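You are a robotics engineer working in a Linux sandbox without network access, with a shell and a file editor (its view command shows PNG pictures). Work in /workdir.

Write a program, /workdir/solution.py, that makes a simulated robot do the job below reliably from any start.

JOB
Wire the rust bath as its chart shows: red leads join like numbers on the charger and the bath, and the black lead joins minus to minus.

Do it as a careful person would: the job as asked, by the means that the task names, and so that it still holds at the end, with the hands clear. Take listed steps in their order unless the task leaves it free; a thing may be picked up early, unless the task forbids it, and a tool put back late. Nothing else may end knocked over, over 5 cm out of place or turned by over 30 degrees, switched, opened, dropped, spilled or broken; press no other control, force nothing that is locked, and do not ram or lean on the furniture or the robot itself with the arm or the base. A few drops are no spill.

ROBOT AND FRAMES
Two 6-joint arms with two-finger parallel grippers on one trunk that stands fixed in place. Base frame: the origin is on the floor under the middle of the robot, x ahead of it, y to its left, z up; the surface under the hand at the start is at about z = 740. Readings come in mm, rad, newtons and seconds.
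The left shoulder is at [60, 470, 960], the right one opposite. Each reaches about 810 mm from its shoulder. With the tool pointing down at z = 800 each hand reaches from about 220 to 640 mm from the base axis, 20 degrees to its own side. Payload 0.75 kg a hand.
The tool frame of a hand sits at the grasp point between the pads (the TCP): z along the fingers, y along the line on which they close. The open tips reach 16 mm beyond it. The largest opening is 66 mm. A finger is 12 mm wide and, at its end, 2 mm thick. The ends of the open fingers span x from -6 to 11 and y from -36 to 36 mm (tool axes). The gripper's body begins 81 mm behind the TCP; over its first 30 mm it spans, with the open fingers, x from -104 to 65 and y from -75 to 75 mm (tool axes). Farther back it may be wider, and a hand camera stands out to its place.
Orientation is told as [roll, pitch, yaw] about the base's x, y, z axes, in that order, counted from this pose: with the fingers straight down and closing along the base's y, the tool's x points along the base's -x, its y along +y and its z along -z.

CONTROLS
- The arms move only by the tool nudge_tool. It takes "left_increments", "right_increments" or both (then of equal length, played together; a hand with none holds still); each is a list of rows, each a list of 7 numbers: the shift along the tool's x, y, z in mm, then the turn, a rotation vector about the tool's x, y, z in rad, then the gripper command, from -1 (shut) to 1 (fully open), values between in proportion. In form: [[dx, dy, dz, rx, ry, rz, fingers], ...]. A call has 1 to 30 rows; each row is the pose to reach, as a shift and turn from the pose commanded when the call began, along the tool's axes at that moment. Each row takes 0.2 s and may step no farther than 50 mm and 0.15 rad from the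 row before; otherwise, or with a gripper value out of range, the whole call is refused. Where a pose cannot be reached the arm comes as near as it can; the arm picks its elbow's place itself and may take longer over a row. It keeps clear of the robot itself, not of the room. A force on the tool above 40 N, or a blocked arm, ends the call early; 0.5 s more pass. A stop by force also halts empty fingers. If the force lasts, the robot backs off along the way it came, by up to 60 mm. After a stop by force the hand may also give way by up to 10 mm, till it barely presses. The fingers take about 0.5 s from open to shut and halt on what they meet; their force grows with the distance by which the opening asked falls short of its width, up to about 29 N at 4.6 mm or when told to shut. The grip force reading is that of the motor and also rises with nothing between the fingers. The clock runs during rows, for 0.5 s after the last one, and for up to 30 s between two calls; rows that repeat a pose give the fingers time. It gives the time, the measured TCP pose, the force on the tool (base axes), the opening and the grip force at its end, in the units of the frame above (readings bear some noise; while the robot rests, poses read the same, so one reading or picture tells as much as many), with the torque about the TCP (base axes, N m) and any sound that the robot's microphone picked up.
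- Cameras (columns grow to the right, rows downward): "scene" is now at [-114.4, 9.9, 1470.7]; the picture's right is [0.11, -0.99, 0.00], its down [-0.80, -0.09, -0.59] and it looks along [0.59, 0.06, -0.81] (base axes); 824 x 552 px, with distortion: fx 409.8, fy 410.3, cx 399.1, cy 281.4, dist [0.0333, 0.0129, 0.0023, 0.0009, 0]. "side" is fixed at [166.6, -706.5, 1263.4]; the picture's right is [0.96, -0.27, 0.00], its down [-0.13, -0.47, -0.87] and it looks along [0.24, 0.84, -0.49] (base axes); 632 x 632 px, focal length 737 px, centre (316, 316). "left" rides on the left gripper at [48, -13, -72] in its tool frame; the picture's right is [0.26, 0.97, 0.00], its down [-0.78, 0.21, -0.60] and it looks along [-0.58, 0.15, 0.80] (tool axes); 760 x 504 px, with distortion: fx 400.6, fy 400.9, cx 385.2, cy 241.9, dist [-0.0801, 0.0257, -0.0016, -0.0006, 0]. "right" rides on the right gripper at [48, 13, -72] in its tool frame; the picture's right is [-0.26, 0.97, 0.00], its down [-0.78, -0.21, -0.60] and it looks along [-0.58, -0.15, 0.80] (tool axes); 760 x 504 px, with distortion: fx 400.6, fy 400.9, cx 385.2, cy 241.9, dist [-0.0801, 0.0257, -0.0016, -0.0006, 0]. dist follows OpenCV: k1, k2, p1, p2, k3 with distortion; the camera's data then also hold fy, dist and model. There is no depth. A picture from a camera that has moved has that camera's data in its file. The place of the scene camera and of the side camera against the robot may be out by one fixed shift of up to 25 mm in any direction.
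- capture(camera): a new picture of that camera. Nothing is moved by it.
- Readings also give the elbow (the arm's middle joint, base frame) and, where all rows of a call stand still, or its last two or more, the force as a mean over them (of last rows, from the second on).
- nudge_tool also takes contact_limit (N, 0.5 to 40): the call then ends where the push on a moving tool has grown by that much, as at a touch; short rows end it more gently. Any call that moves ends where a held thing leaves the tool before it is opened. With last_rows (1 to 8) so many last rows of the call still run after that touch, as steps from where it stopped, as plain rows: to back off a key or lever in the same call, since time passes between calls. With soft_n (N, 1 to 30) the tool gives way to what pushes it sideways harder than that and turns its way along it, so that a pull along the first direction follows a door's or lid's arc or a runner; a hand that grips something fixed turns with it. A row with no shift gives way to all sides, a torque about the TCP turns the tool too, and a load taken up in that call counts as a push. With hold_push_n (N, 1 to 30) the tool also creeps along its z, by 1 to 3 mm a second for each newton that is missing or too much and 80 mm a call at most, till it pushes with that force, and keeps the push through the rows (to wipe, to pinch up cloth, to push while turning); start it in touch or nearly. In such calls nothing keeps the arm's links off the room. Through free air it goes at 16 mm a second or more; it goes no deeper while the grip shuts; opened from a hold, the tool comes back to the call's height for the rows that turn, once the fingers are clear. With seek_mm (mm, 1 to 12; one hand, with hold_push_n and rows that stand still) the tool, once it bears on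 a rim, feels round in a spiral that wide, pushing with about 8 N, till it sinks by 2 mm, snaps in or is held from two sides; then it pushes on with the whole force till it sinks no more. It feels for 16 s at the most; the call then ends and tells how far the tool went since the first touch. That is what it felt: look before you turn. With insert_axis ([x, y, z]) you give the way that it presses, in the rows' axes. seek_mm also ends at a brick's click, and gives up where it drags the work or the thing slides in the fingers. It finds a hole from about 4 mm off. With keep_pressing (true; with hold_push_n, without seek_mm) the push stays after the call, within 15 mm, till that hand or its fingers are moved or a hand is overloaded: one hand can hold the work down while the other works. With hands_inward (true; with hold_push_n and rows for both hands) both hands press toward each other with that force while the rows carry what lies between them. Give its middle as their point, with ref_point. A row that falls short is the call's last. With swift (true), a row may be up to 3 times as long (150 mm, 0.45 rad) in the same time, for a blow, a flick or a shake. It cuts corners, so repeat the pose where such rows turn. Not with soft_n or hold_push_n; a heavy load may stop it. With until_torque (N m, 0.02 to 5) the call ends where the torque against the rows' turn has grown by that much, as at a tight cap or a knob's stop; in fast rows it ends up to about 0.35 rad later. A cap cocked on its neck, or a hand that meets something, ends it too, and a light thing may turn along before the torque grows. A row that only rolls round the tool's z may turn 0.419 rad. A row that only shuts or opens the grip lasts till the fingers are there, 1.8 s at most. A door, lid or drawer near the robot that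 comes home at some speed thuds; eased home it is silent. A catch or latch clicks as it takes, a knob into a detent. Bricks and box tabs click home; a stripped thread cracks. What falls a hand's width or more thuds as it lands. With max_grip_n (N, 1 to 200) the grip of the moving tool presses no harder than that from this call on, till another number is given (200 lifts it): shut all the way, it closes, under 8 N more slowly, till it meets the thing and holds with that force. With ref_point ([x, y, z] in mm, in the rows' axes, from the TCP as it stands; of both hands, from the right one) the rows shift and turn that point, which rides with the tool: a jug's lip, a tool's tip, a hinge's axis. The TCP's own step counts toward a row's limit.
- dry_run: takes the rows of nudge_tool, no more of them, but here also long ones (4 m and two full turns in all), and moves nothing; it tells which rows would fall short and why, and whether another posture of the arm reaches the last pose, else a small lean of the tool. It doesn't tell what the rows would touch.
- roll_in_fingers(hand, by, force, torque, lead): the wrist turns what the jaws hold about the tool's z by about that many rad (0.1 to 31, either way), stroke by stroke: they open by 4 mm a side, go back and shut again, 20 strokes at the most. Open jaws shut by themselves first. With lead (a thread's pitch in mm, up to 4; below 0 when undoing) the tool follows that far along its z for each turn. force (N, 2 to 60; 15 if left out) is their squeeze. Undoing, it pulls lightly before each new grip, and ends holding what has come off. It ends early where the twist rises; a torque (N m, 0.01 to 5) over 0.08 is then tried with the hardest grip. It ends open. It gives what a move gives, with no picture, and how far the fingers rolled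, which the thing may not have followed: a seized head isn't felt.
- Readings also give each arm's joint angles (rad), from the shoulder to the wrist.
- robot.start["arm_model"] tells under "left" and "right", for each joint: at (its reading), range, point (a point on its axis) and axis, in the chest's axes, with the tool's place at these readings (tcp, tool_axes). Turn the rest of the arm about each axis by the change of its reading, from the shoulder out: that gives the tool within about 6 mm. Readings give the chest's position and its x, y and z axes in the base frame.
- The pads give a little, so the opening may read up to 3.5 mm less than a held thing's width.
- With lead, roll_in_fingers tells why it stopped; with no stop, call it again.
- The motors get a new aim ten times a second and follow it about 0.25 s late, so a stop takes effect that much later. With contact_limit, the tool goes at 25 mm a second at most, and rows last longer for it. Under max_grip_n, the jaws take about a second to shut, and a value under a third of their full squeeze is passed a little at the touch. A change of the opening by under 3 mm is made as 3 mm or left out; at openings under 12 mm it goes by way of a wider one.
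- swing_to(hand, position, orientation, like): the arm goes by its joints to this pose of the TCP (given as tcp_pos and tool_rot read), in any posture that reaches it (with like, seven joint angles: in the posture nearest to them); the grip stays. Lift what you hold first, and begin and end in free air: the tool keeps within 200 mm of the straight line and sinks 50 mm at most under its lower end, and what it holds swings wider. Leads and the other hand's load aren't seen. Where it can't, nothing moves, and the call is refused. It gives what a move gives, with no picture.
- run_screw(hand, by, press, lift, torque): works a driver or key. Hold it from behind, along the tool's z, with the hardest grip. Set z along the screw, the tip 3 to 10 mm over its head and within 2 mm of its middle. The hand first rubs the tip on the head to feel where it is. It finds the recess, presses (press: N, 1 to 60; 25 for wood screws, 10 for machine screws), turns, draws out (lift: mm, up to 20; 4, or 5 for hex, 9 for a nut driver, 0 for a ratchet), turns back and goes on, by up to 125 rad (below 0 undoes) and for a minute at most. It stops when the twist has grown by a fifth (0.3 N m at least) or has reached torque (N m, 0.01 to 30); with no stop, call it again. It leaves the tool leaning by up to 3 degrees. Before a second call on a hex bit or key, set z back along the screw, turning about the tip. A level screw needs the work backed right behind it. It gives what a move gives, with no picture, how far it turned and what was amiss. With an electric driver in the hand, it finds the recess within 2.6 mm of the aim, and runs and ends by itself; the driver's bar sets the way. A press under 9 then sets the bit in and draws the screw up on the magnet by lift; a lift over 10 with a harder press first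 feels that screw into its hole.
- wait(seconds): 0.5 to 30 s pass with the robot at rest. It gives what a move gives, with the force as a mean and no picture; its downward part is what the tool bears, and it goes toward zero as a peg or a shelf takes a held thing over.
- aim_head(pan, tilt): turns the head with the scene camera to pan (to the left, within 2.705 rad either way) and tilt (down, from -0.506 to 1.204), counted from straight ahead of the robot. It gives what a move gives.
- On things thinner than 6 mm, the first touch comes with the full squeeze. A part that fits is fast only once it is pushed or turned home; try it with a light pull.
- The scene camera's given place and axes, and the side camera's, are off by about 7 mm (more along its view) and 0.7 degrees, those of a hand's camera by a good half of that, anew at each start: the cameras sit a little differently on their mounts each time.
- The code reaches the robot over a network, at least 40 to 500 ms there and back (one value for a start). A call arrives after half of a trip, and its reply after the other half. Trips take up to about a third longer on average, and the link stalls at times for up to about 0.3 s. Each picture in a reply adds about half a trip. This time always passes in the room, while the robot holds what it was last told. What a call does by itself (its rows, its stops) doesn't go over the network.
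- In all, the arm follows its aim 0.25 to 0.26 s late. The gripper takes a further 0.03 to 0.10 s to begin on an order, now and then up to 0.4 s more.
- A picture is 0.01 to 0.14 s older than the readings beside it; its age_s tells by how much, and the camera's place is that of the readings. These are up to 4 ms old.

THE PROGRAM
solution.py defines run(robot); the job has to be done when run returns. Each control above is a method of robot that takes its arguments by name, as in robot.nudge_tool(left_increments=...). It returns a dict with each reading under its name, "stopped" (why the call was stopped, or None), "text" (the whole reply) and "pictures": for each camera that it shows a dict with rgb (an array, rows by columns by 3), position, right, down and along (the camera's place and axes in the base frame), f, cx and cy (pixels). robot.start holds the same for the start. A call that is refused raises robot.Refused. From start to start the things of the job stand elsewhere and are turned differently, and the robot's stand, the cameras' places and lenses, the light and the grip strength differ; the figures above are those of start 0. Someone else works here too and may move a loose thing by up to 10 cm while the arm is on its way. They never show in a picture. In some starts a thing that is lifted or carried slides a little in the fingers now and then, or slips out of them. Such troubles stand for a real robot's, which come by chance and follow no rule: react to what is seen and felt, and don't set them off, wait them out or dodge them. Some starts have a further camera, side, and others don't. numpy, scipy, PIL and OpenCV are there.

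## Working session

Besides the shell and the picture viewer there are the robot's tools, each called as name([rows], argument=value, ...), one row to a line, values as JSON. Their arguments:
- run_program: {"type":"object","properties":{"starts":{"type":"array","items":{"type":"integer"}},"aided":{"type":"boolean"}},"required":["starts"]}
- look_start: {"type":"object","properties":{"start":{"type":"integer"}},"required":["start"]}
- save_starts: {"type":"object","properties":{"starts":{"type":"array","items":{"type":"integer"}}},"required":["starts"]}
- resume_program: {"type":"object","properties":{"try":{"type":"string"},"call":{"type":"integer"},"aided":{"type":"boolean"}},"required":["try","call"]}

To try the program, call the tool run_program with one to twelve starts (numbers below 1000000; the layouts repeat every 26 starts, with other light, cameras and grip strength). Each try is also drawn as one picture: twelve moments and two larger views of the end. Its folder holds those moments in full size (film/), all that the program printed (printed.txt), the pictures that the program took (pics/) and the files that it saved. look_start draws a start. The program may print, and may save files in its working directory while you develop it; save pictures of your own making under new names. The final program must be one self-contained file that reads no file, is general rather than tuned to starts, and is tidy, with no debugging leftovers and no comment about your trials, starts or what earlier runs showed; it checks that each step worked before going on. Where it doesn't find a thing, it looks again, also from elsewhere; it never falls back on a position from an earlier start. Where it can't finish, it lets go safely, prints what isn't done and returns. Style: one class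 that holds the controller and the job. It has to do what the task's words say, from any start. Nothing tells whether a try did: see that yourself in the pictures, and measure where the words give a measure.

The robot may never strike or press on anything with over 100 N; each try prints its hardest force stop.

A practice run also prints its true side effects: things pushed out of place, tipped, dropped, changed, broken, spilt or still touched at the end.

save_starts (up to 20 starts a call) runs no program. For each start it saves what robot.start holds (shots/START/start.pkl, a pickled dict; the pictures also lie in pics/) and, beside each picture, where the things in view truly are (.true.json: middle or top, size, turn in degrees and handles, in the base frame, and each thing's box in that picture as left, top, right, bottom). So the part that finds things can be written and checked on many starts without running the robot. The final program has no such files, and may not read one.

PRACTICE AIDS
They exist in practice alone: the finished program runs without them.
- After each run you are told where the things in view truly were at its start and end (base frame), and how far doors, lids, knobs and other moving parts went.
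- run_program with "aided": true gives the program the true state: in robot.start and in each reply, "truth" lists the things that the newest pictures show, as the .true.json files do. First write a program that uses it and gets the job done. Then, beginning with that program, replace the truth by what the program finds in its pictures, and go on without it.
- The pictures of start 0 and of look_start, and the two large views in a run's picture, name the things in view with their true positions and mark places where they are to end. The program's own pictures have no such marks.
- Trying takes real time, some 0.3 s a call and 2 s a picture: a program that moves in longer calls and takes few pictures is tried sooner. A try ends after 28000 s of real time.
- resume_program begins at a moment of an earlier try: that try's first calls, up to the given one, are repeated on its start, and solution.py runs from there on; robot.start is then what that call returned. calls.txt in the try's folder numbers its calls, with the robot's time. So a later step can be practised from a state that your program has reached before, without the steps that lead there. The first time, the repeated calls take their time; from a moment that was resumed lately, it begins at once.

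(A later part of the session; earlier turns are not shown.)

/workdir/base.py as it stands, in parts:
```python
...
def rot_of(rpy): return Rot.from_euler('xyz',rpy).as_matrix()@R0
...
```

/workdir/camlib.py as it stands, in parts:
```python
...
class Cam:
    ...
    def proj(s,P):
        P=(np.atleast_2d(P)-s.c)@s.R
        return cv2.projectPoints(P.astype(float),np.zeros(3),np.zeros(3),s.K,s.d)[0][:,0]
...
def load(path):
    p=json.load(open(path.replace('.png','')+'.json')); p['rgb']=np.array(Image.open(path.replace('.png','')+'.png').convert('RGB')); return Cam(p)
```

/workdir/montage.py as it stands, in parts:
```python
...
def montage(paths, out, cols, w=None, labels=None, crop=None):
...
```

run_program(starts=[3,6,15,17,22,20], aided=true)

```text
start 3: the program ran to its end; ended at 63 s after 47 calls; force stops 0; side effects: none; picture: runs/010_start3/film.png
truly, at the start (base frame, mm): red lead middle [286.0, 76.0, 743.0]; red banana plug middle [300.0, 344.0, 747.0], turned 176.0 degrees; red banana plug middle [272.0, -193.0, 747.0], turned 175.0 degrees; red lead middle [336.0, 75.0, 743.0]; red banana plug middle [336.0, 344.0, 747.0], turned -180.0 degrees; red banana plug middle [336.0, -194.0, 747.0], turned 180.0 degrees; red lead middle [402.0, 77.0, 743.0]; red banana plug middle [402.0, 346.0, 747.0], turned -180.0 degrees; red banana plug middle [402.0, -192.0, 747.0], turned 180.0 degrees; red lead middle [435.0, 85.0, 743.0]; red banana plug middle [435.0, 354.0, 747.0], turned -180.0 degrees; red banana plug middle [435.0, -184.0, 747.0], turned 180.0 degrees; black lead middle [369.0, 80.0, 743.0]; black banana plug middle [369.0, 349.0, 747.0], turned -180.0 degrees; black banana plug middle [369.0, -189.0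, 747.0], turned 180.0 degrees; grey rust bath middle [545.0, -32.0, 793.0], turned -90.0 degrees
truly, at the end (base frame, mm): red lead middle [286.0, 76.0, 743.0]; red banana plug middle [300.0, 344.0, 747.0], turned 176.0 degrees; red banana plug middle [272.0, -193.0, 747.0], turned 175.0 degrees; red lead middle [336.0, 75.0, 743.0]; red banana plug middle [336.0, 344.0, 747.0], turned -180.0 degrees; red banana plug middle [336.0, -194.0, 747.0], turned 180.0 degrees; red lead middle [402.0, 77.0, 743.0]; red banana plug middle [402.0, 346.0, 747.0], turned -180.0 degrees; red banana plug middle [402.0, -192.0, 747.0], turned 180.0 degrees; red lead middle [435.0, 85.0, 743.0]; red banana plug middle [435.0, 354.0, 747.0], turned -180.0 degrees; red banana plug middle [435.0, -184.0, 747.0], turned 180.0 degrees; black lead middle [369.0, 80.0, 743.0]; black banana plug middle [369.0, 349.0, 747.0], turned -180.0 degrees; black banana plug middle [369.0, -189.0, 747.0], turned 180.0 degrees; blue charger middle [527.0, 218.0, 780.0], turned -90.0 degrees
{'left': [2.0, -2.0, 0.0], 'right': [4.0, 2.0, -2.0]} None
{'left': [-5.0, 4.0, 2.0], 'right': [-4.0, -6.0, 5.0]} None
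{'left': [1.0, -1.0, -0.0], 'right': [0.0, 0.0, 0.0]} None
{'left': [6.0, -5.0, 4.0], 'right': [7.0, 8.0, 5.0]} None
{'left': [-0.0, -1.0, -0.0], 'right': [-2.0, -0.0, -4.0]} None
{'left': [-1.0, 4.0, -2.0], 'right': [-3.0, -5.0, -2.0]} None
{'left': [-1.0, 1.0, 0.0], 'right': [0.0, 0.0, -0.0]} None
{'left': [1.0, -2.0, 0.0], 'right': [0.0, 2.0, 4.0]} None
{'left': [1.0, -2.0, -3.0], 'right': [-0.0, 1.0, -0.0]} None
{'left': [4.0, -0.0, 3.0], 'right': [2.0, -1.0, 0.0]} None
{'left': [-0.0, -0.0, 0.0], 'right': [-0.0, -0.0, -1.0]} None
{'left': [-3.0, -1.0, -8.0], 'right': [-3.0, 1.0, -12.0]} None
{'left': [-0.0, 1.0, -0.0], 'right': [-0.0, 0.0, -0.0]} None
{'left': [-0.0, 3.0, 7.0], 'right': [2.0, -2.0, 14.0]} None
{'left': [-1.0, 0.0, 0.0], 'right': [-1.0, -3.0, -2.0]} None
{'left': [2.0, -1.0, -12.0], 'right': [0.0, 2.0, -19.0]} None
{'left': [-0.0, 0.0, 0.0], 'right': [-2.0, 1.0, 0.0]} None
{'left': [0.0, -2.0, 9.0], 'right': [-0.0, -2.0, 2.0]} None
{'left': [-0.0, -1.0, 7.0], 'right': [-1.0, -1.0, 3.0]} None
{'left': [0.0, -1.0, 1.0], 'right': [-2.0, 4.0, 14.0]} None
{'left': [-1.0, 1.0, -2.0], 'right': [1.0, -0.0, 1.0]} None
{'left': [0.0, 3.0, -6.0], 'right': [2.0, 2.0, -18.0]} None
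{'left': [0.0, 0.0, -4.0], 'right': [0.0, -0.0, -4.0]} None

start 6: the program ran to its end; ended at 44 s after 47 calls; force stops 0; side effects: none; picture: runs/010_start6/film.png
truly, at the start (base frame, mm): red lead middle [238.0, -7.0, 743.0]; red banana plug middle [240.0, 262.0, 747.0], turned 178.0 degrees; red banana plug middle [236.0, -276.0, 747.0], turned 178.0 degrees; red lead middle [280.0, -34.0, 743.0]; red banana plug middle [274.0, 235.0, 747.0], turned 180.0 degrees; red banana plug middle [286.0, -303.0, 747.0], turned 179.0 degrees; red lead middle [352.0, -23.0, 743.0]; red banana plug middle [352.0, 246.0, 747.0], turned -180.0 degrees; red banana plug middle [352.0, -292.0, 747.0], turned 180.0 degrees; red lead middle [422.0, -28.0, 743.0]; red banana plug middle [431.0, 241.0, 747.0], turned 177.0 degrees; red banana plug middle [413.0, -297.0, 747.0], turned 176.0 degrees; black lead middle [319.0, -20.0, 743.0]; black banana plug middle [319.0, 249.0, 747.0], turned -180.0 degrees; black banana plug middle [319.0, -289.0, 747.0], turned 180.0 degrees; blue charger middle [533.0, 120.0, 780.0], turned -90.0 degrees
truly, at the end (base frame, mm): red lead middle [238.0, -7.0, 743.0]; red banana plug middle [240.0, 262.0, 747.0], turned 178.0 degrees; red banana plug middle [236.0, -276.0, 747.0], turned 178.0 degrees; red lead middle [280.0, -34.0, 743.0]; red banana plug middle [274.0, 235.0, 747.0], turned 180.0 degrees; red banana plug middle [286.0, -303.0, 747.0], turned 179.0 degrees; red lead middle [352.0, -23.0, 743.0]; red banana plug middle [352.0, 246.0, 747.0], turned -180.0 degrees; red banana plug middle [352.0, -292.0, 747.0], turned 180.0 degrees; red lead middle [422.0, -28.0, 743.0]; red banana plug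 middle [431.0, 241.0, 747.0], turned 177.0 degrees; red banana plug middle [413.0, -297.0, 747.0], turned 176.0 degrees; black lead middle [319.0, -20.0, 743.0]; black banana plug middle [319.0, 249.0, 747.0], turned -180.0 degrees; black banana plug middle [319.0, -289.0, 747.0], turned 180.0 degrees; blue charger middle [533.0, 120.0, 780.0], turned -90.0 degrees
{'left': [3.0, 0.0, -1.0], 'right': [3.0, 1.0, -1.0]} None
{'left': [-2.0, 2.0, 2.0], 'right': [-4.0, -5.0, 2.0]} None
{'left': [-1.0, 1.0, -0.0], 'right': [0.0, 1.0, 0.0]} None
{'left': [3.0, -3.0, 5.0], 'right': [3.0, 3.0, 4.0]} None
{'left': [1.0, -0.0, -1.0], 'right': [1.0, 1.0, -0.0]} None
{'left': [-2.0, 2.0, -4.0], 'right': [-1.0, -2.0, -2.0]} None
{'left': [-0.0, 0.0, -2.0], 'right': [0.0, 0.0, -2.0]} None
{'left': [1.0, -2.0, 4.0], 'right': [1.0, 3.0, 3.0]} None
{'left': [1.0, -2.0, -0.0], 'right': [1.0, 0.0, 1.0]} None
{'left': [2.0, 1.0, 2.0], 'right': [1.0, -1.0, -0.0]} None
{'left': [-1.0, 2.0, -2.0], 'right': [0.0, -0.0, -0.0]} None
{'left': [0.0, -2.0, -8.0], 'right': [-2.0, 1.0, -8.0]} None
{'left': [-1.0, 0.0, 0.0], 'right': [0.0, 0.0, -0.0]} None
{'left': [-1.0, 4.0, 7.0], 'right': [-0.0, -1.0, 9.0]} None
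{'left': [0.0, -0.0, 0.0], 'right': [0.0, 0.0, 0.0]} None
{'left': [1.0, 0.0, -16.0], 'right': [1.0, -1.0, -15.0]} None
{'left': [-0.0, -1.0, 1.0], 'right': [-0.0, 0.0, 1.0]} None
{'left': [1.0, -0.0, 6.0], 'right': [0.0, -1.0, 2.0]} None
{'left': [-0.0, -0.0, 4.0], 'right': [-1.0, 0.0, 1.0]} None
{'left': [0.0, -3.0, 7.0], 'right': [-2.0, 2.0, 11.0]} None
{'left': [1.0, 0.0, 4.0], 'right': [1.0, 0.0, 1.0]} None
{'left': [-2.0, 6.0, -6.0], 'right': [-1.0, 1.0, 3.0]} None
{'left': [0.0, 1.0, -2.0], 'right': [-0.0, -1.0, -2.0]} None

start 15: the program ran to its end; ended at 69 s after 47 calls; force stops 0; side effects: none; picture: runs/010_start15/film.png
truly, at the start (base frame, mm): red lead middle [235.0, 9.0, 743.0]; red banana plug middle [244.0, 278.0, 747.0], turned 177.0 degrees; red banana plug middle [227.0, -260.0, 747.0], turned 176.0 degrees; red lead middle [282.0, 30.0, 743.0]; red banana plug middle [284.0, 299.0, 747.0], turned 178.0 degrees; red banana plug middle [279.0, -239.0, 747.0], turned 178.0 degrees; red lead middle [352.0, 27.0, 743.0]; red banana plug middle [352.0, 296.0, 747.0], turned -180.0 degrees; red banana plug middle [352.0, -242.0, 747.0], turned 180.0 degrees; red lead middle [404.0, 64.0, 743.0]; red banana plug middle [454.0, 320.0, 748.0], turned -6.0 degrees; red banana plug middle [394.0, -214.0, 748.0], turned 174.0 degrees; black lead middle [320.0, 15.0, 743.0]; black banana plug middle [321.0, 284.0, 747.0], turned 179.0 degrees; black banana plug middle [320.0, -254.0, 747.0], turned 178.0 degrees; blue charger middle [482.0, 168.0, 780.0], turned -85.0 degrees
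truly, at the end (base frame, mm): red lead middle [235.0, 9.0, 743.0]; red banana plug middle [244.0, 278.0, 747.0], turned 177.0 degrees; red banana plug middle [227.0, -260.0, 747.0], turned 176.0 degrees; red lead middle [282.0, 30.0, 743.0]; red banana plug middle [284.0, 299.0, 747.0], turned 178.0 degrees; red banana plug middle [279.0, -239.0, 747.0], turned 178.0 degrees; red lead middle [352.0, 27.0, 743.0]; red banana plug middle [352.0, 296.0, 747.0], turned -180.0 degrees; red banana plug middle [352.0, -242.0, 747.0], turned 180.0 degrees; red lead middle [404.0, 64.0, 743.0]; red banana plug middle [454.0, 320.0, 748.0], turned -6.0 degrees; red banana plug middle [394.0, -214.0, 748.0], turned 174.0 degrees; black lead middle [320.0, 15.0, 743.0]; black banana plug middle [321.0, 284.0, 747.0], turned 179.0 degrees; black banana plug middle [320.0, -254.0, 747.0], turned 178.0 degrees; blue charger middle [482.0, 168.0, 780.0], turned -85.0 degrees
{'left': [1.0, -1.0, -1.0], 'right': [1.0, 2.0, -2.0]} None
{'left': [-1.0, 2.0, 2.0], 'right': [-0.0, -6.0, 4.0]} None
{'left': [0.0, -1.0, -0.0], 'right': [0.0, 0.0, -1.0]} None
{'left': [4.0, -2.0, 4.0], 'right': [4.0, 5.0, 4.0]} None
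{'left': [1.0, -0.0, 0.0], 'right': [1.0, 2.0, 0.0]} None
{'left': [-3.0, 3.0, -4.0], 'right': [-2.0, -3.0, -5.0]} None
{'left': [0.0, 0.0, -0.0], 'right': [-0.0, -0.0, -1.0]} None
{'left': [2.0, -3.0, 3.0], 'right': [2.0, 3.0, 4.0]} None
{'left': [1.0, -1.0, 0.0], 'right': [-0.0, 1.0, -1.0]} None
{'left': [1.0, 0.0, 1.0], 'right': [2.0, 1.0, 1.0]} None
{'left': [-1.0, 0.0, -0.0], 'right': [-1.0, -1.0, -1.0]} None
{'left': [-2.0, 1.0, -8.0], 'right': [-3.0, -1.0, -9.0]} None
{'left': [-1.0, 0.0, -3.0], 'right': [-1.0, -1.0, -2.0]} None
{'left': [-0.0, 3.0, 8.0], 'right': [2.0, -4.0, 13.0]} None
{'left': [0.0, 1.0, 1.0], 'right': [1.0, 0.0, -1.0]} None
{'left': [3.0, -2.0, -11.0], 'right': [-1.0, 3.0, -17.0]} None
{'left': [-1.0, -1.0, -0.0], 'right': [-2.0, 1.0, 0.0]} None
{'left': [2.0, -1.0, 12.0], 'right': [3.0, -2.0, 6.0]} None
{'left': [-0.0, 1.0, 4.0], 'right': [1.0, 0.0, 4.0]} None
{'left': [-2.0, -1.0, 1.0], 'right': [-4.0, 0.0, 5.0]} None
{'left': [-1.0, 1.0, -2.0], 'right': [0.0, -0.0, 1.0]} None
{'left': [-2.0, 3.0, -3.0], 'right': [2.0, 2.0, -11.0]} None
{'left': [1.0, -0.0, -0.0], 'right': [0.0, -0.0, -4.0]} None

start 17: the program ran to its end; ended at 47 s after 47 calls; force stops 0; side effects: none; picture: runs/010_start17/film.png
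truly, at the start (base frame, mm): red lead middle [323.0, 68.0, 743.0]; red banana plug middle [321.0, 337.0, 747.0], turned 179.0 degrees; red banana plug middle [326.0, -201.0, 747.0], turned 179.0 degrees; red lead middle [386.0, 66.0, 743.0]; red banana plug middle [386.0, 335.0, 747.0], turned 179.0 degrees; red banana plug middle [386.0, -203.0, 747.0], turned 178.0 degrees; red lead middle [452.0, 77.0, 743.0]; red banana plug middle [452.0, 346.0, 747.0], turned -180.0 degrees; red banana plug middle [452.0, -192.0, 747.0], turned 180.0 degrees; red lead middle [508.0, 50.0, 743.0]; red banana plug middle [485.0, 317.0, 747.0], turned -176.0 degrees; red banana plug middle [532.0, -218.0, 747.0], turned -177.0 degrees; black lead middle [419.0, 80.0, 743.0]; black banana plug middle [419.0, 349.0, 747.0], turned -180.0 degrees; black banana plug middle [419.0, -189.0, 747.0], turned 180.0 degrees; blue charger middle [585.0, 226.0, 780.0], turned -88.0 degrees
truly, at the end (base frame, mm): red lead middle [323.0, 68.0, 743.0]; red banana plug middle [321.0, 337.0, 747.0], turned 179.0 degrees; red banana plug middle [326.0, -201.0, 747.0], turned 179.0 degrees; red lead middle [386.0, 66.0, 743.0]; red banana plug middle [386.0, 335.0, 747.0], turned 179.0 degrees; red banana plug middle [386.0, -203.0, 747.0], turned 178.0 degrees; red lead middle [452.0, 77.0, 743.0]; red banana plug middle [452.0, 346.0, 747.0], turned -180.0 degrees; red banana plug middle [452.0, -192.0, 747.0], turned 180.0 degrees; red lead middle [508.0, 50.0, 743.0]; red banana plug middle [485.0, 317.0, 747.0], turned -176.0 degrees; red banana plug middle [532.0, -218.0, 747.0], turned -177.0 degrees; black lead middle [419.0, 80.0, 743.0]; black banana plug middle [419.0, 349.0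, 747.0], turned -180.0 degrees; black banana plug middle [419.0, -189.0, 747.0], turned 180.0 degrees; blue charger middle [585.0, 226.0, 780.0], turned -88.0 degrees
{'left': [3.0, -2.0, -1.0], 'right': [1.0, 1.0, 1.0]} None
{'left': [-5.0, 3.0, 6.0], 'right': [-1.0, -4.0, 1.0]} None
{'left': [2.0, -0.0, 0.0], 'right': [-0.0, 0.0, 0.0]} None
{'left': [3.0, -2.0, 4.0], 'right': [2.0, 4.0, 4.0]} None
{'left': [0.0, -1.0, -0.0], 'right': [-1.0, 2.0, 0.0]} None
{'left': [-1.0, 4.0, -6.0], 'right': [1.0, -4.0, -3.0]} None
{'left': [-1.0, -0.0, -2.0], 'right': [-1.0, -1.0, -2.0]} None
{'left': [3.0, -3.0, 6.0], 'right': [2.0, 2.0, 7.0]} None
{'left': [0.0, -1.0, -2.0], 'right': [-0.0, 2.0, -1.0]} None
{'left': [1.0, 1.0, 0.0], 'right': [-3.0, -8.0, -16.0]} None
{'left': [0.0, 1.0, -0.0], 'right': [-1.0, 0.0, -3.0]} None
{'left': [-2.0, -0.0, -12.0], 'right': [-2.0, 3.0, 3.0]} None
{'left': [-0.0, 1.0, 0.0], 'right': [0.0, 1.0, 3.0]} None
{'left': [-13.0, 24.0, 1.0], 'right': [-17.0, -38.0, -3.0]} None
{'left': [-6.0, 12.0, 1.0], 'right': [-16.0, -38.0, -0.0]} None
{'left': [1.0, -0.0, -12.0], 'right': [-1.0, 2.0, -14.0]} None
{'left': [-1.0, -0.0, -0.0], 'right': [0.0, 1.0, -12.0]} None
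{'left': [2.0, 0.0, 4.0], 'right': [1.0, -1.0, 2.0]} None
{'left': [-0.0, -2.0, 4.0], 'right': [1.0, -0.0, 2.0]} None
{'left': [-4.0, 1.0, 9.0], 'right': [-2.0, 1.0, 21.0]} None
{'left': [0.0, -1.0, -2.0], 'right': [-1.0, 0.0, -1.0]} None
{'left': [2.0, 2.0, -1.0], 'right': [0.0, 0.0, -21.0]} None
{'left': [0.0, -0.0, -1.0], 'right': [1.0, -0.0, -5.0]} None

start 22: the program ran to its end; ended at 52 s after 47 calls; force stops 0; side effects: none; picture: runs/010_start22/film.png
truly, at the start (base frame, mm): red lead middle [298.0, -24.0, 743.0]; red banana plug middle [300.0, 245.0, 747.0], turned 178.0 degrees; red banana plug middle [297.0, -293.0, 747.0], turned 178.0 degrees; red lead middle [336.0, -25.0, 743.0]; red banana plug middle [336.0, 244.0, 747.0], turned -180.0 degrees; red banana plug middle [336.0, -294.0, 747.0], turned 180.0 degrees; red lead middle [402.0, -23.0, 743.0]; red banana plug middle [402.0, 246.0, 747.0], turned -180.0 degrees; red banana plug middle [402.0, -292.0, 747.0], turned 180.0 degrees; red lead middle [435.0, -15.0, 743.0]; red banana plug middle [435.0, 254.0, 747.0], turned -180.0 degrees; red banana plug middle [435.0, -284.0, 747.0], turned 180.0 degrees; black lead middle [369.0, -20.0, 743.0]; black banana plug middle [369.0, 249.0, 747.0], turned -180.0 degrees; black banana plug middle [369.0, -289.0, 747.0], turned 180.0 degrees; blue charger middle [557.0, 125.0, 780.0], turned -71.0 degrees
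truly, at the end (base frame, mm): red lead middle [298.0, -24.0, 743.0]; red banana plug middle [300.0, 245.0, 747.0], turned 178.0 degrees; red banana plug middle [297.0, -293.0, 747.0], turned 178.0 degrees; red lead middle [336.0, -25.0, 743.0]; red banana plug middle [336.0, 244.0, 747.0], turned -180.0 degrees; red banana plug middle [336.0, -294.0, 747.0], turned 180.0 degrees; red lead middle [402.0, -23.0, 743.0]; red banana plug middle [402.0, 246.0, 747.0], turned -180.0 degrees; red banana plug middle [402.0, -292.0, 747.0], turned 180.0 degrees; red lead middle [435.0, -15.0, 743.0]; red banana plug middle [435.0, 254.0, 747.0], turned -180.0 degrees; red banana plug middle [435.0, -284.0, 747.0], turned 180.0 degrees; black lead middle [369.0, -20.0, 743.0]; black banana plug middle [369.0, 249.0, 747.0], turned -180.0 degrees; black banana plug middle [369.0, -289.0, 747.0], turned 180.0 degrees; blue charger middle [557.0, 125.0, 780.0], turned -71.0 degrees
{'left': [2.0, -1.0, -3.0], 'right': [1.0, 1.0, -2.0]} None
{'left': [-1.0, 3.0, 6.0], 'right': [-1.0, -3.0, 4.0]} None
{'left': [0.0, 1.0, 0.0], 'right': [-0.0, 0.0, 0.0]} None
{'left': [5.0, -4.0, 3.0], 'right': [5.0, 4.0, 4.0]} None
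{'left': [-2.0, 0.0, -3.0], 'right': [1.0, 0.0, -0.0]} None
{'left': [-2.0, 1.0, -0.0], 'right': [-3.0, -2.0, -4.0]} None
{'left': [-0.0, -0.0, -0.0], 'right': [-1.0, -0.0, -0.0]} None
{'left': [2.0, -1.0, 3.0], 'right': [3.0, 3.0, 3.0]} None
{'left': [0.0, -1.0, -0.0], 'right': [0.0, 0.0, -1.0]} None
{'left': [0.0, 0.0, 0.0], 'right': [1.0, -0.0, 2.0]} None
{'left': [-0.0, -0.0, -1.0], 'right': [-0.0, -1.0, -1.0]} None
{'left': [-2.0, 0.0, -13.0], 'right': [-2.0, 1.0, -10.0]} None
{'left': [0.0, 0.0, 0.0], 'right': [0.0, -0.0, -1.0]} None
{'left': [-1.0, 4.0, 13.0], 'right': [-1.0, -2.0, 10.0]} None
{'left': [2.0, 1.0, 0.0], 'right': [-1.0, 0.0, 1.0]} None
{'left': [-2.0, -0.0, -20.0], 'right': [2.0, -0.0, -17.0]} None
{'left': [-1.0, -1.0, -0.0], 'right': [0.0, 0.0, 0.0]} None
{'left': [3.0, 1.0, 4.0], 'right': [0.0, -0.0, 3.0]} None
{'left': [1.0, 0.0, 3.0], 'right': [-1.0, 2.0, 1.0]} None
{'left': [-0.0, -4.0, 9.0], 'right': [-2.0, -1.0, 12.0]} None
{'left': [1.0, -2.0, 8.0], 'right': [0.0, 0.0, 1.0]} None
{'left': [-1.0, 5.0, -5.0], 'right': [0.0, 1.0, 1.0]} None
{'left': [-0.0, -0.0, 0.0], 'right': [2.0, 0.0, 1.0]} None

start 20: the program ran to its end; ended at 55 s after 47 calls; force stops 0; side effects: none; picture: runs/010_start20/film.png
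truly, at the start (base frame, mm): red lead middle [275.0, 155.0, 743.0]; red banana plug middle [269.0, 424.0, 747.0], turned 180.0 degrees; red banana plug middle [281.0, -114.0, 747.0], turned 179.0 degrees; red lead middle [326.0, 141.0, 743.0]; red banana plug middle [323.0, 410.0, 747.0], turned 179.0 degrees; red banana plug middle [329.0, -128.0, 747.0], turned 179.0 degrees; red lead middle [462.0, 123.0, 743.0]; red banana plug middle [472.0, 397.0, 747.0], turned 167.0 degrees; red banana plug middle [494.0, -141.0, 747.0], turned 180.0 degrees; red lead middle [420.0, 124.0, 743.0]; red banana plug middle [416.0, 393.0, 747.0], turned -180.0 degrees; red banana plug middle [425.0, -145.0, 747.0], turned 179.0 degrees; black lead middle [363.0, 105.0, 743.0]; black banana plug middle [365.0, 374.0, 747.0], turned 178.0 degrees; black banana plug middle [362.0, -164.0, 747.0], turned 178.0 degrees; grey rust bath middle [551.0, 28.0, 793.0], turned -93.0 degrees
truly, at the end (base frame, mm): red lead middle [275.0, 155.0, 743.0]; red banana plug middle [269.0, 424.0, 747.0], turned 180.0 degrees; red banana plug middle [281.0, -114.0, 747.0], turned 179.0 degrees; red lead middle [326.0, 141.0, 743.0]; red banana plug middle [323.0, 410.0, 747.0], turned 179.0 degrees; red banana plug middle [329.0, -128.0, 747.0], turned 179.0 degrees; red lead middle [462.0, 123.0, 743.0]; red banana plug middle [472.0, 397.0, 747.0], turned 167.0 degrees; red banana plug middle [494.0, -141.0, 747.0], turned 180.0 degrees; red lead middle [420.0, 124.0, 743.0]; red banana plug middle [416.0, 393.0, 747.0], turned -180.0 degrees; red banana plug middle [425.0, -145.0, 747.0], turned 179.0 degrees; black lead middle [363.0, 105.0, 743.0]; black banana plug middle [365.0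, 374.0, 747.0], turned 178.0 degrees; black banana plug middle [362.0, -164.0, 747.0], turned 178.0 degrees; blue charger middle [575.0, 273.0, 780.0], turned -93.0 degrees
{'left': [3.0, -1.0, -1.0], 'right': [1.0, 0.0, -1.0]} None
{'left': [-1.0, 1.0, 5.0], 'right': [-1.0, -4.0, 2.0]} None
{'left': [-2.0, 1.0, -2.0], 'right': [2.0, 0.0, 0.0]} None
{'left': [6.0, -1.0, 4.0], 'right': [3.0, 4.0, 4.0]} None
{'left': [-0.0, 0.0, 0.0], 'right': [-1.0, 0.0, -2.0]} None
{'left': [-3.0, 1.0, -3.0], 'right': [-0.0, -4.0, -2.0]} None
{'left': [1.0, 0.0, -1.0], 'right': [-1.0, 1.0, -1.0]} None
{'left': [2.0, -2.0, 2.0], 'right': [2.0, 2.0, 2.0]} None
{'left': [0.0, -0.0, -1.0], 'right': [0.0, 1.0, -1.0]} None
{'left': [-2.0, -2.0, -2.0], 'right': [-0.0, -4.0, -1.0]} None
{'left': [-1.0, 1.0, -2.0], 'right': [0.0, 0.0, -0.0]} None
{'left': [-2.0, 3.0, -3.0], 'right': [-1.0, 2.0, -11.0]} None
{'left': [-1.0, 2.0, -1.0], 'right': [-0.0, 1.0, -0.0]} None
{'left': [-31.0, 30.0, -1.0], 'right': [-25.0, -60.0, -1.0]} None
{'left': [-15.0, 15.0, -1.0], 'right': [-24.0, -59.0, -3.0]} None
{'left': [-32.0, 10.0, 21.0], 'right': [-50.0, -53.0, 2.0]} None
{'left': [-21.0, 8.0, 6.0], 'right': [-42.0, -47.0, 21.0]} None
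{'left': [2.0, 0.0, 10.0], 'right': [-1.0, 1.0, 2.0]} None
{'left': [-0.0, -1.0, 6.0], 'right': [-1.0, 1.0, 2.0]} None
{'left': [-6.0, -0.0, -5.0], 'right': [-2.0, 1.0, -4.0]} None
{'left': [1.0, 0.0, -0.0], 'right': [0.0, -0.0, -3.0]} None
{'left': [0.0, 1.0, -0.0], 'right': [-1.0, -1.0, -21.0]} None
{'left': [0.0, 0.0, -0.0], 'right': [-0.0, -0.0, 0.0]} None
```

```bash
cd /workdir; ls runs; ls runs/010*; ls runs/010*/pics/*.png | wc -l
```

```text
003_start0
004_start0
005_start0
006_start0
007_start0
008_start0
009_start0
010_start15
010_start17
010_start20
010_start22
010_start3
010_start6
runs/010_start15:
calls.txt
data.pkl
film
film.png
pics
printed.txt
solution.py

runs/010_start17:
calls.txt
data.pkl
film
film.png
pics
printed.txt
solution.py

runs/010_start20:
calls.txt
data.pkl
film
film.png
pics
printed.txt
solution.py

runs/010_start22:
calls.txt
data.pkl
film
film.png
pics
printed.txt
solution.py

runs/010_start3:
calls.txt
data.pkl
film
film.png
pics
printed.txt
solution.py

runs/010_start6:
calls.txt
data.pkl
film
film.png
pics
printed.txt
solution.py
162
```

```bash
cd /workdir
cat > ds.py <<'E'
import pickle,glob,numpy as np
from PIL import Image
def dataset(pat='runs/010_*'):
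    out=[]
    for d in sorted(glob.glob(pat)):
        D=pickle.load(open(d+'/data.pkl','rb'))
        fs=[f for f in sorted(glob.glob(d+'/pics/*.png')) if not f.split('/')[-1].startswith('000')]
        assert len(fs)==len(D)
        for e,f in zip(D,fs):
            e['pic']['rgb']=np.array(Image.open(f).convert('RGB')); e['file']=f; e['start']=int(d.split('start')[1]); out.append(e)
    return out
E
python3 -c "
from ds import *; from montage import *
D=dataset()
sel=[e for e in D if e['tag'] in('hover','devfar','tilt','high') and e['start'] in (3,17)]
montage([e['file'] for e in sel],'v/a.png',4,w=440,labels=[(e['start'],e['tag'],e['cam']) for e in sel])
for e in D:
  if e['tag'].startswith('hover') and e['start'] in(3,17,22): print(e['start'],e['tag'],e['cam'],e['read'][e['cam']+'_joint angles'])
"
```

```text
17 hover left [0.449, 0.41, 0.0, 1.934, -1.637, 0.335, 1.943]
17 hover right [0.904, 0.862, 0.0, 0.984, -0.89, 0.888, 1.342]
17 hover2 left [0.609, 0.524, 0.0, 1.765, -1.41, 0.463, 1.813]
17 hover2 right [0.698, 0.836, 0.0, 1.079, -0.866, 0.695, 1.227]
22 hover left [0.695, 0.466, 0.0, 1.799, -1.36, 0.517, 1.819]
22 hover right [0.836, 0.52, 0.0, 1.616, -1.134, 0.675, 1.644]
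22 hover2 left [0.822, 0.639, 0.0, 1.538, -1.175, 0.658, 1.695]
22 hover2 right [0.592, 0.538, 0.0, 1.627, -1.183, 0.48, 1.553]
3 hover left [0.543, 0.295, 0.0, 2.131, -1.738, 0.412, 2.129]
3 hover right [0.979, 0.703, 0.0, 1.276, -0.986, 0.864, 1.538]
3 hover2 left [0.712, 0.433, 0.0, 1.95, -1.52, 0.525, 2.012]
3 hover2 right [0.764, 0.665, 0.0, 1.405, -1.049, 0.656, 1.489]
```

View /workdir/v/a.png

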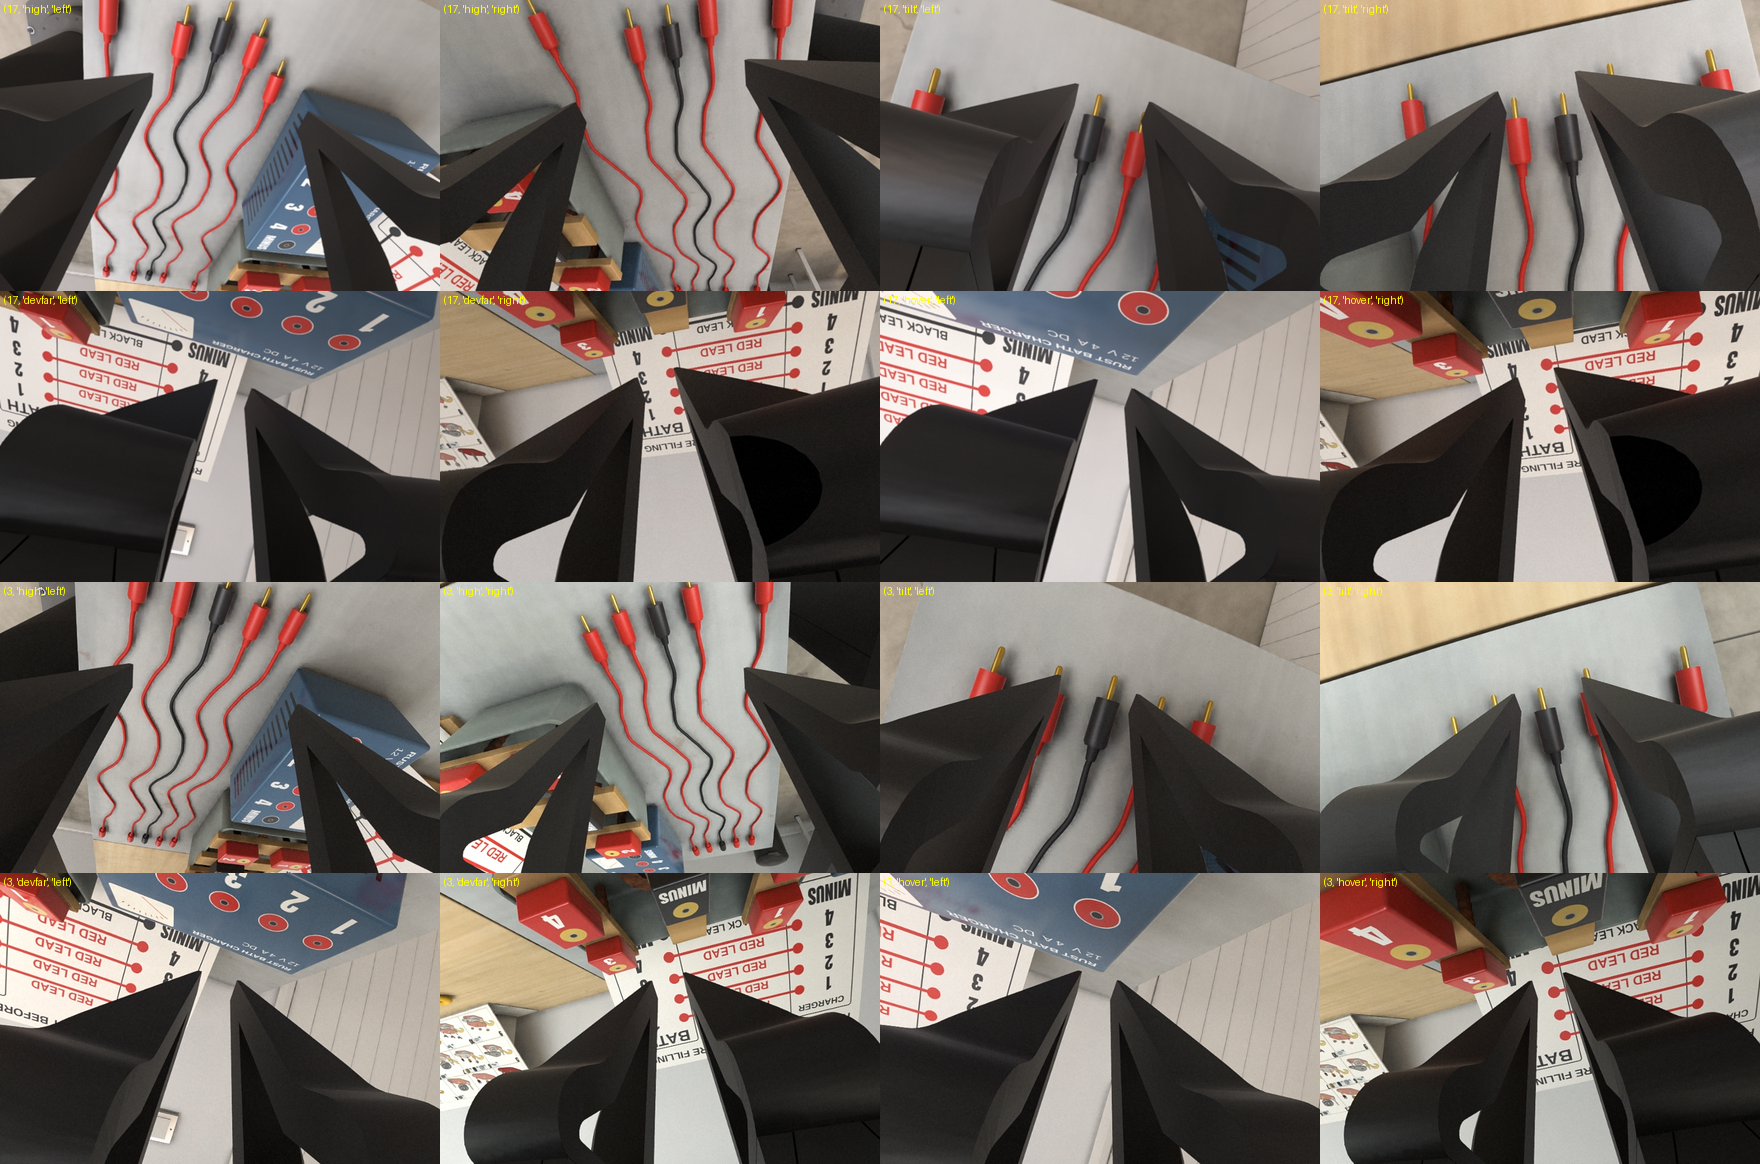

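```bash
cd /workdir; python3 -c "
from ds import *; from montage import *; from camlib import *; from base import *
D=dataset()
sel=[e for e in D if e['tag'] in('tilthigh','tilt') and e['start'] in (3,) and e['cam']=='left']
ims=[]
for e in sel:
  c=Cam(e['pic']); h=e['cam']; p=np.array(e['read'][h+'_tcp_pos']); R=rot_of(e['read'][h+'_tool_rot']); w=e['read'][h+'_grip_width']
  print(w,R.T@(c.c-p),(R.T@c.R).round(4).tolist())
  im=Image.fromarray((255*(c.rgb/255.)**0.6).astype(np.uint8)); d=ImageDraw.Draw(im)
  for s in(-1,1):
    for q in [(8.5,w/2,16),(-3.5,w/2,16),(8.5,w/2+2,16),(28,w/2,-50),(-24,w/2,-50),(28,w/2+22,-50)]:
      u=c.proj(p+R@(np.array(q)*[1,s,1]))[0]; d.ellipse([u[0]-2,u[1]-2,u[0]+2,u[1]+2],fill='cyan')
  ims.append(im)
montage(ims,'v/a.png',2,w=950)
"
```

```text
66.1 [ 48.49757674 -12.44659913 -72.87597149] [[0.2557, -0.7767, -0.5756], [0.9667, 0.205, 0.1528], [-0.0007, -0.5955, 0.8034]]
30.1 [ 48.35710319 -12.2891852  -72.70747209] [[0.2562, -0.7766, -0.5756], [0.9666, 0.2066, 0.1515], [0.0013, -0.5952, 0.8036]]
```

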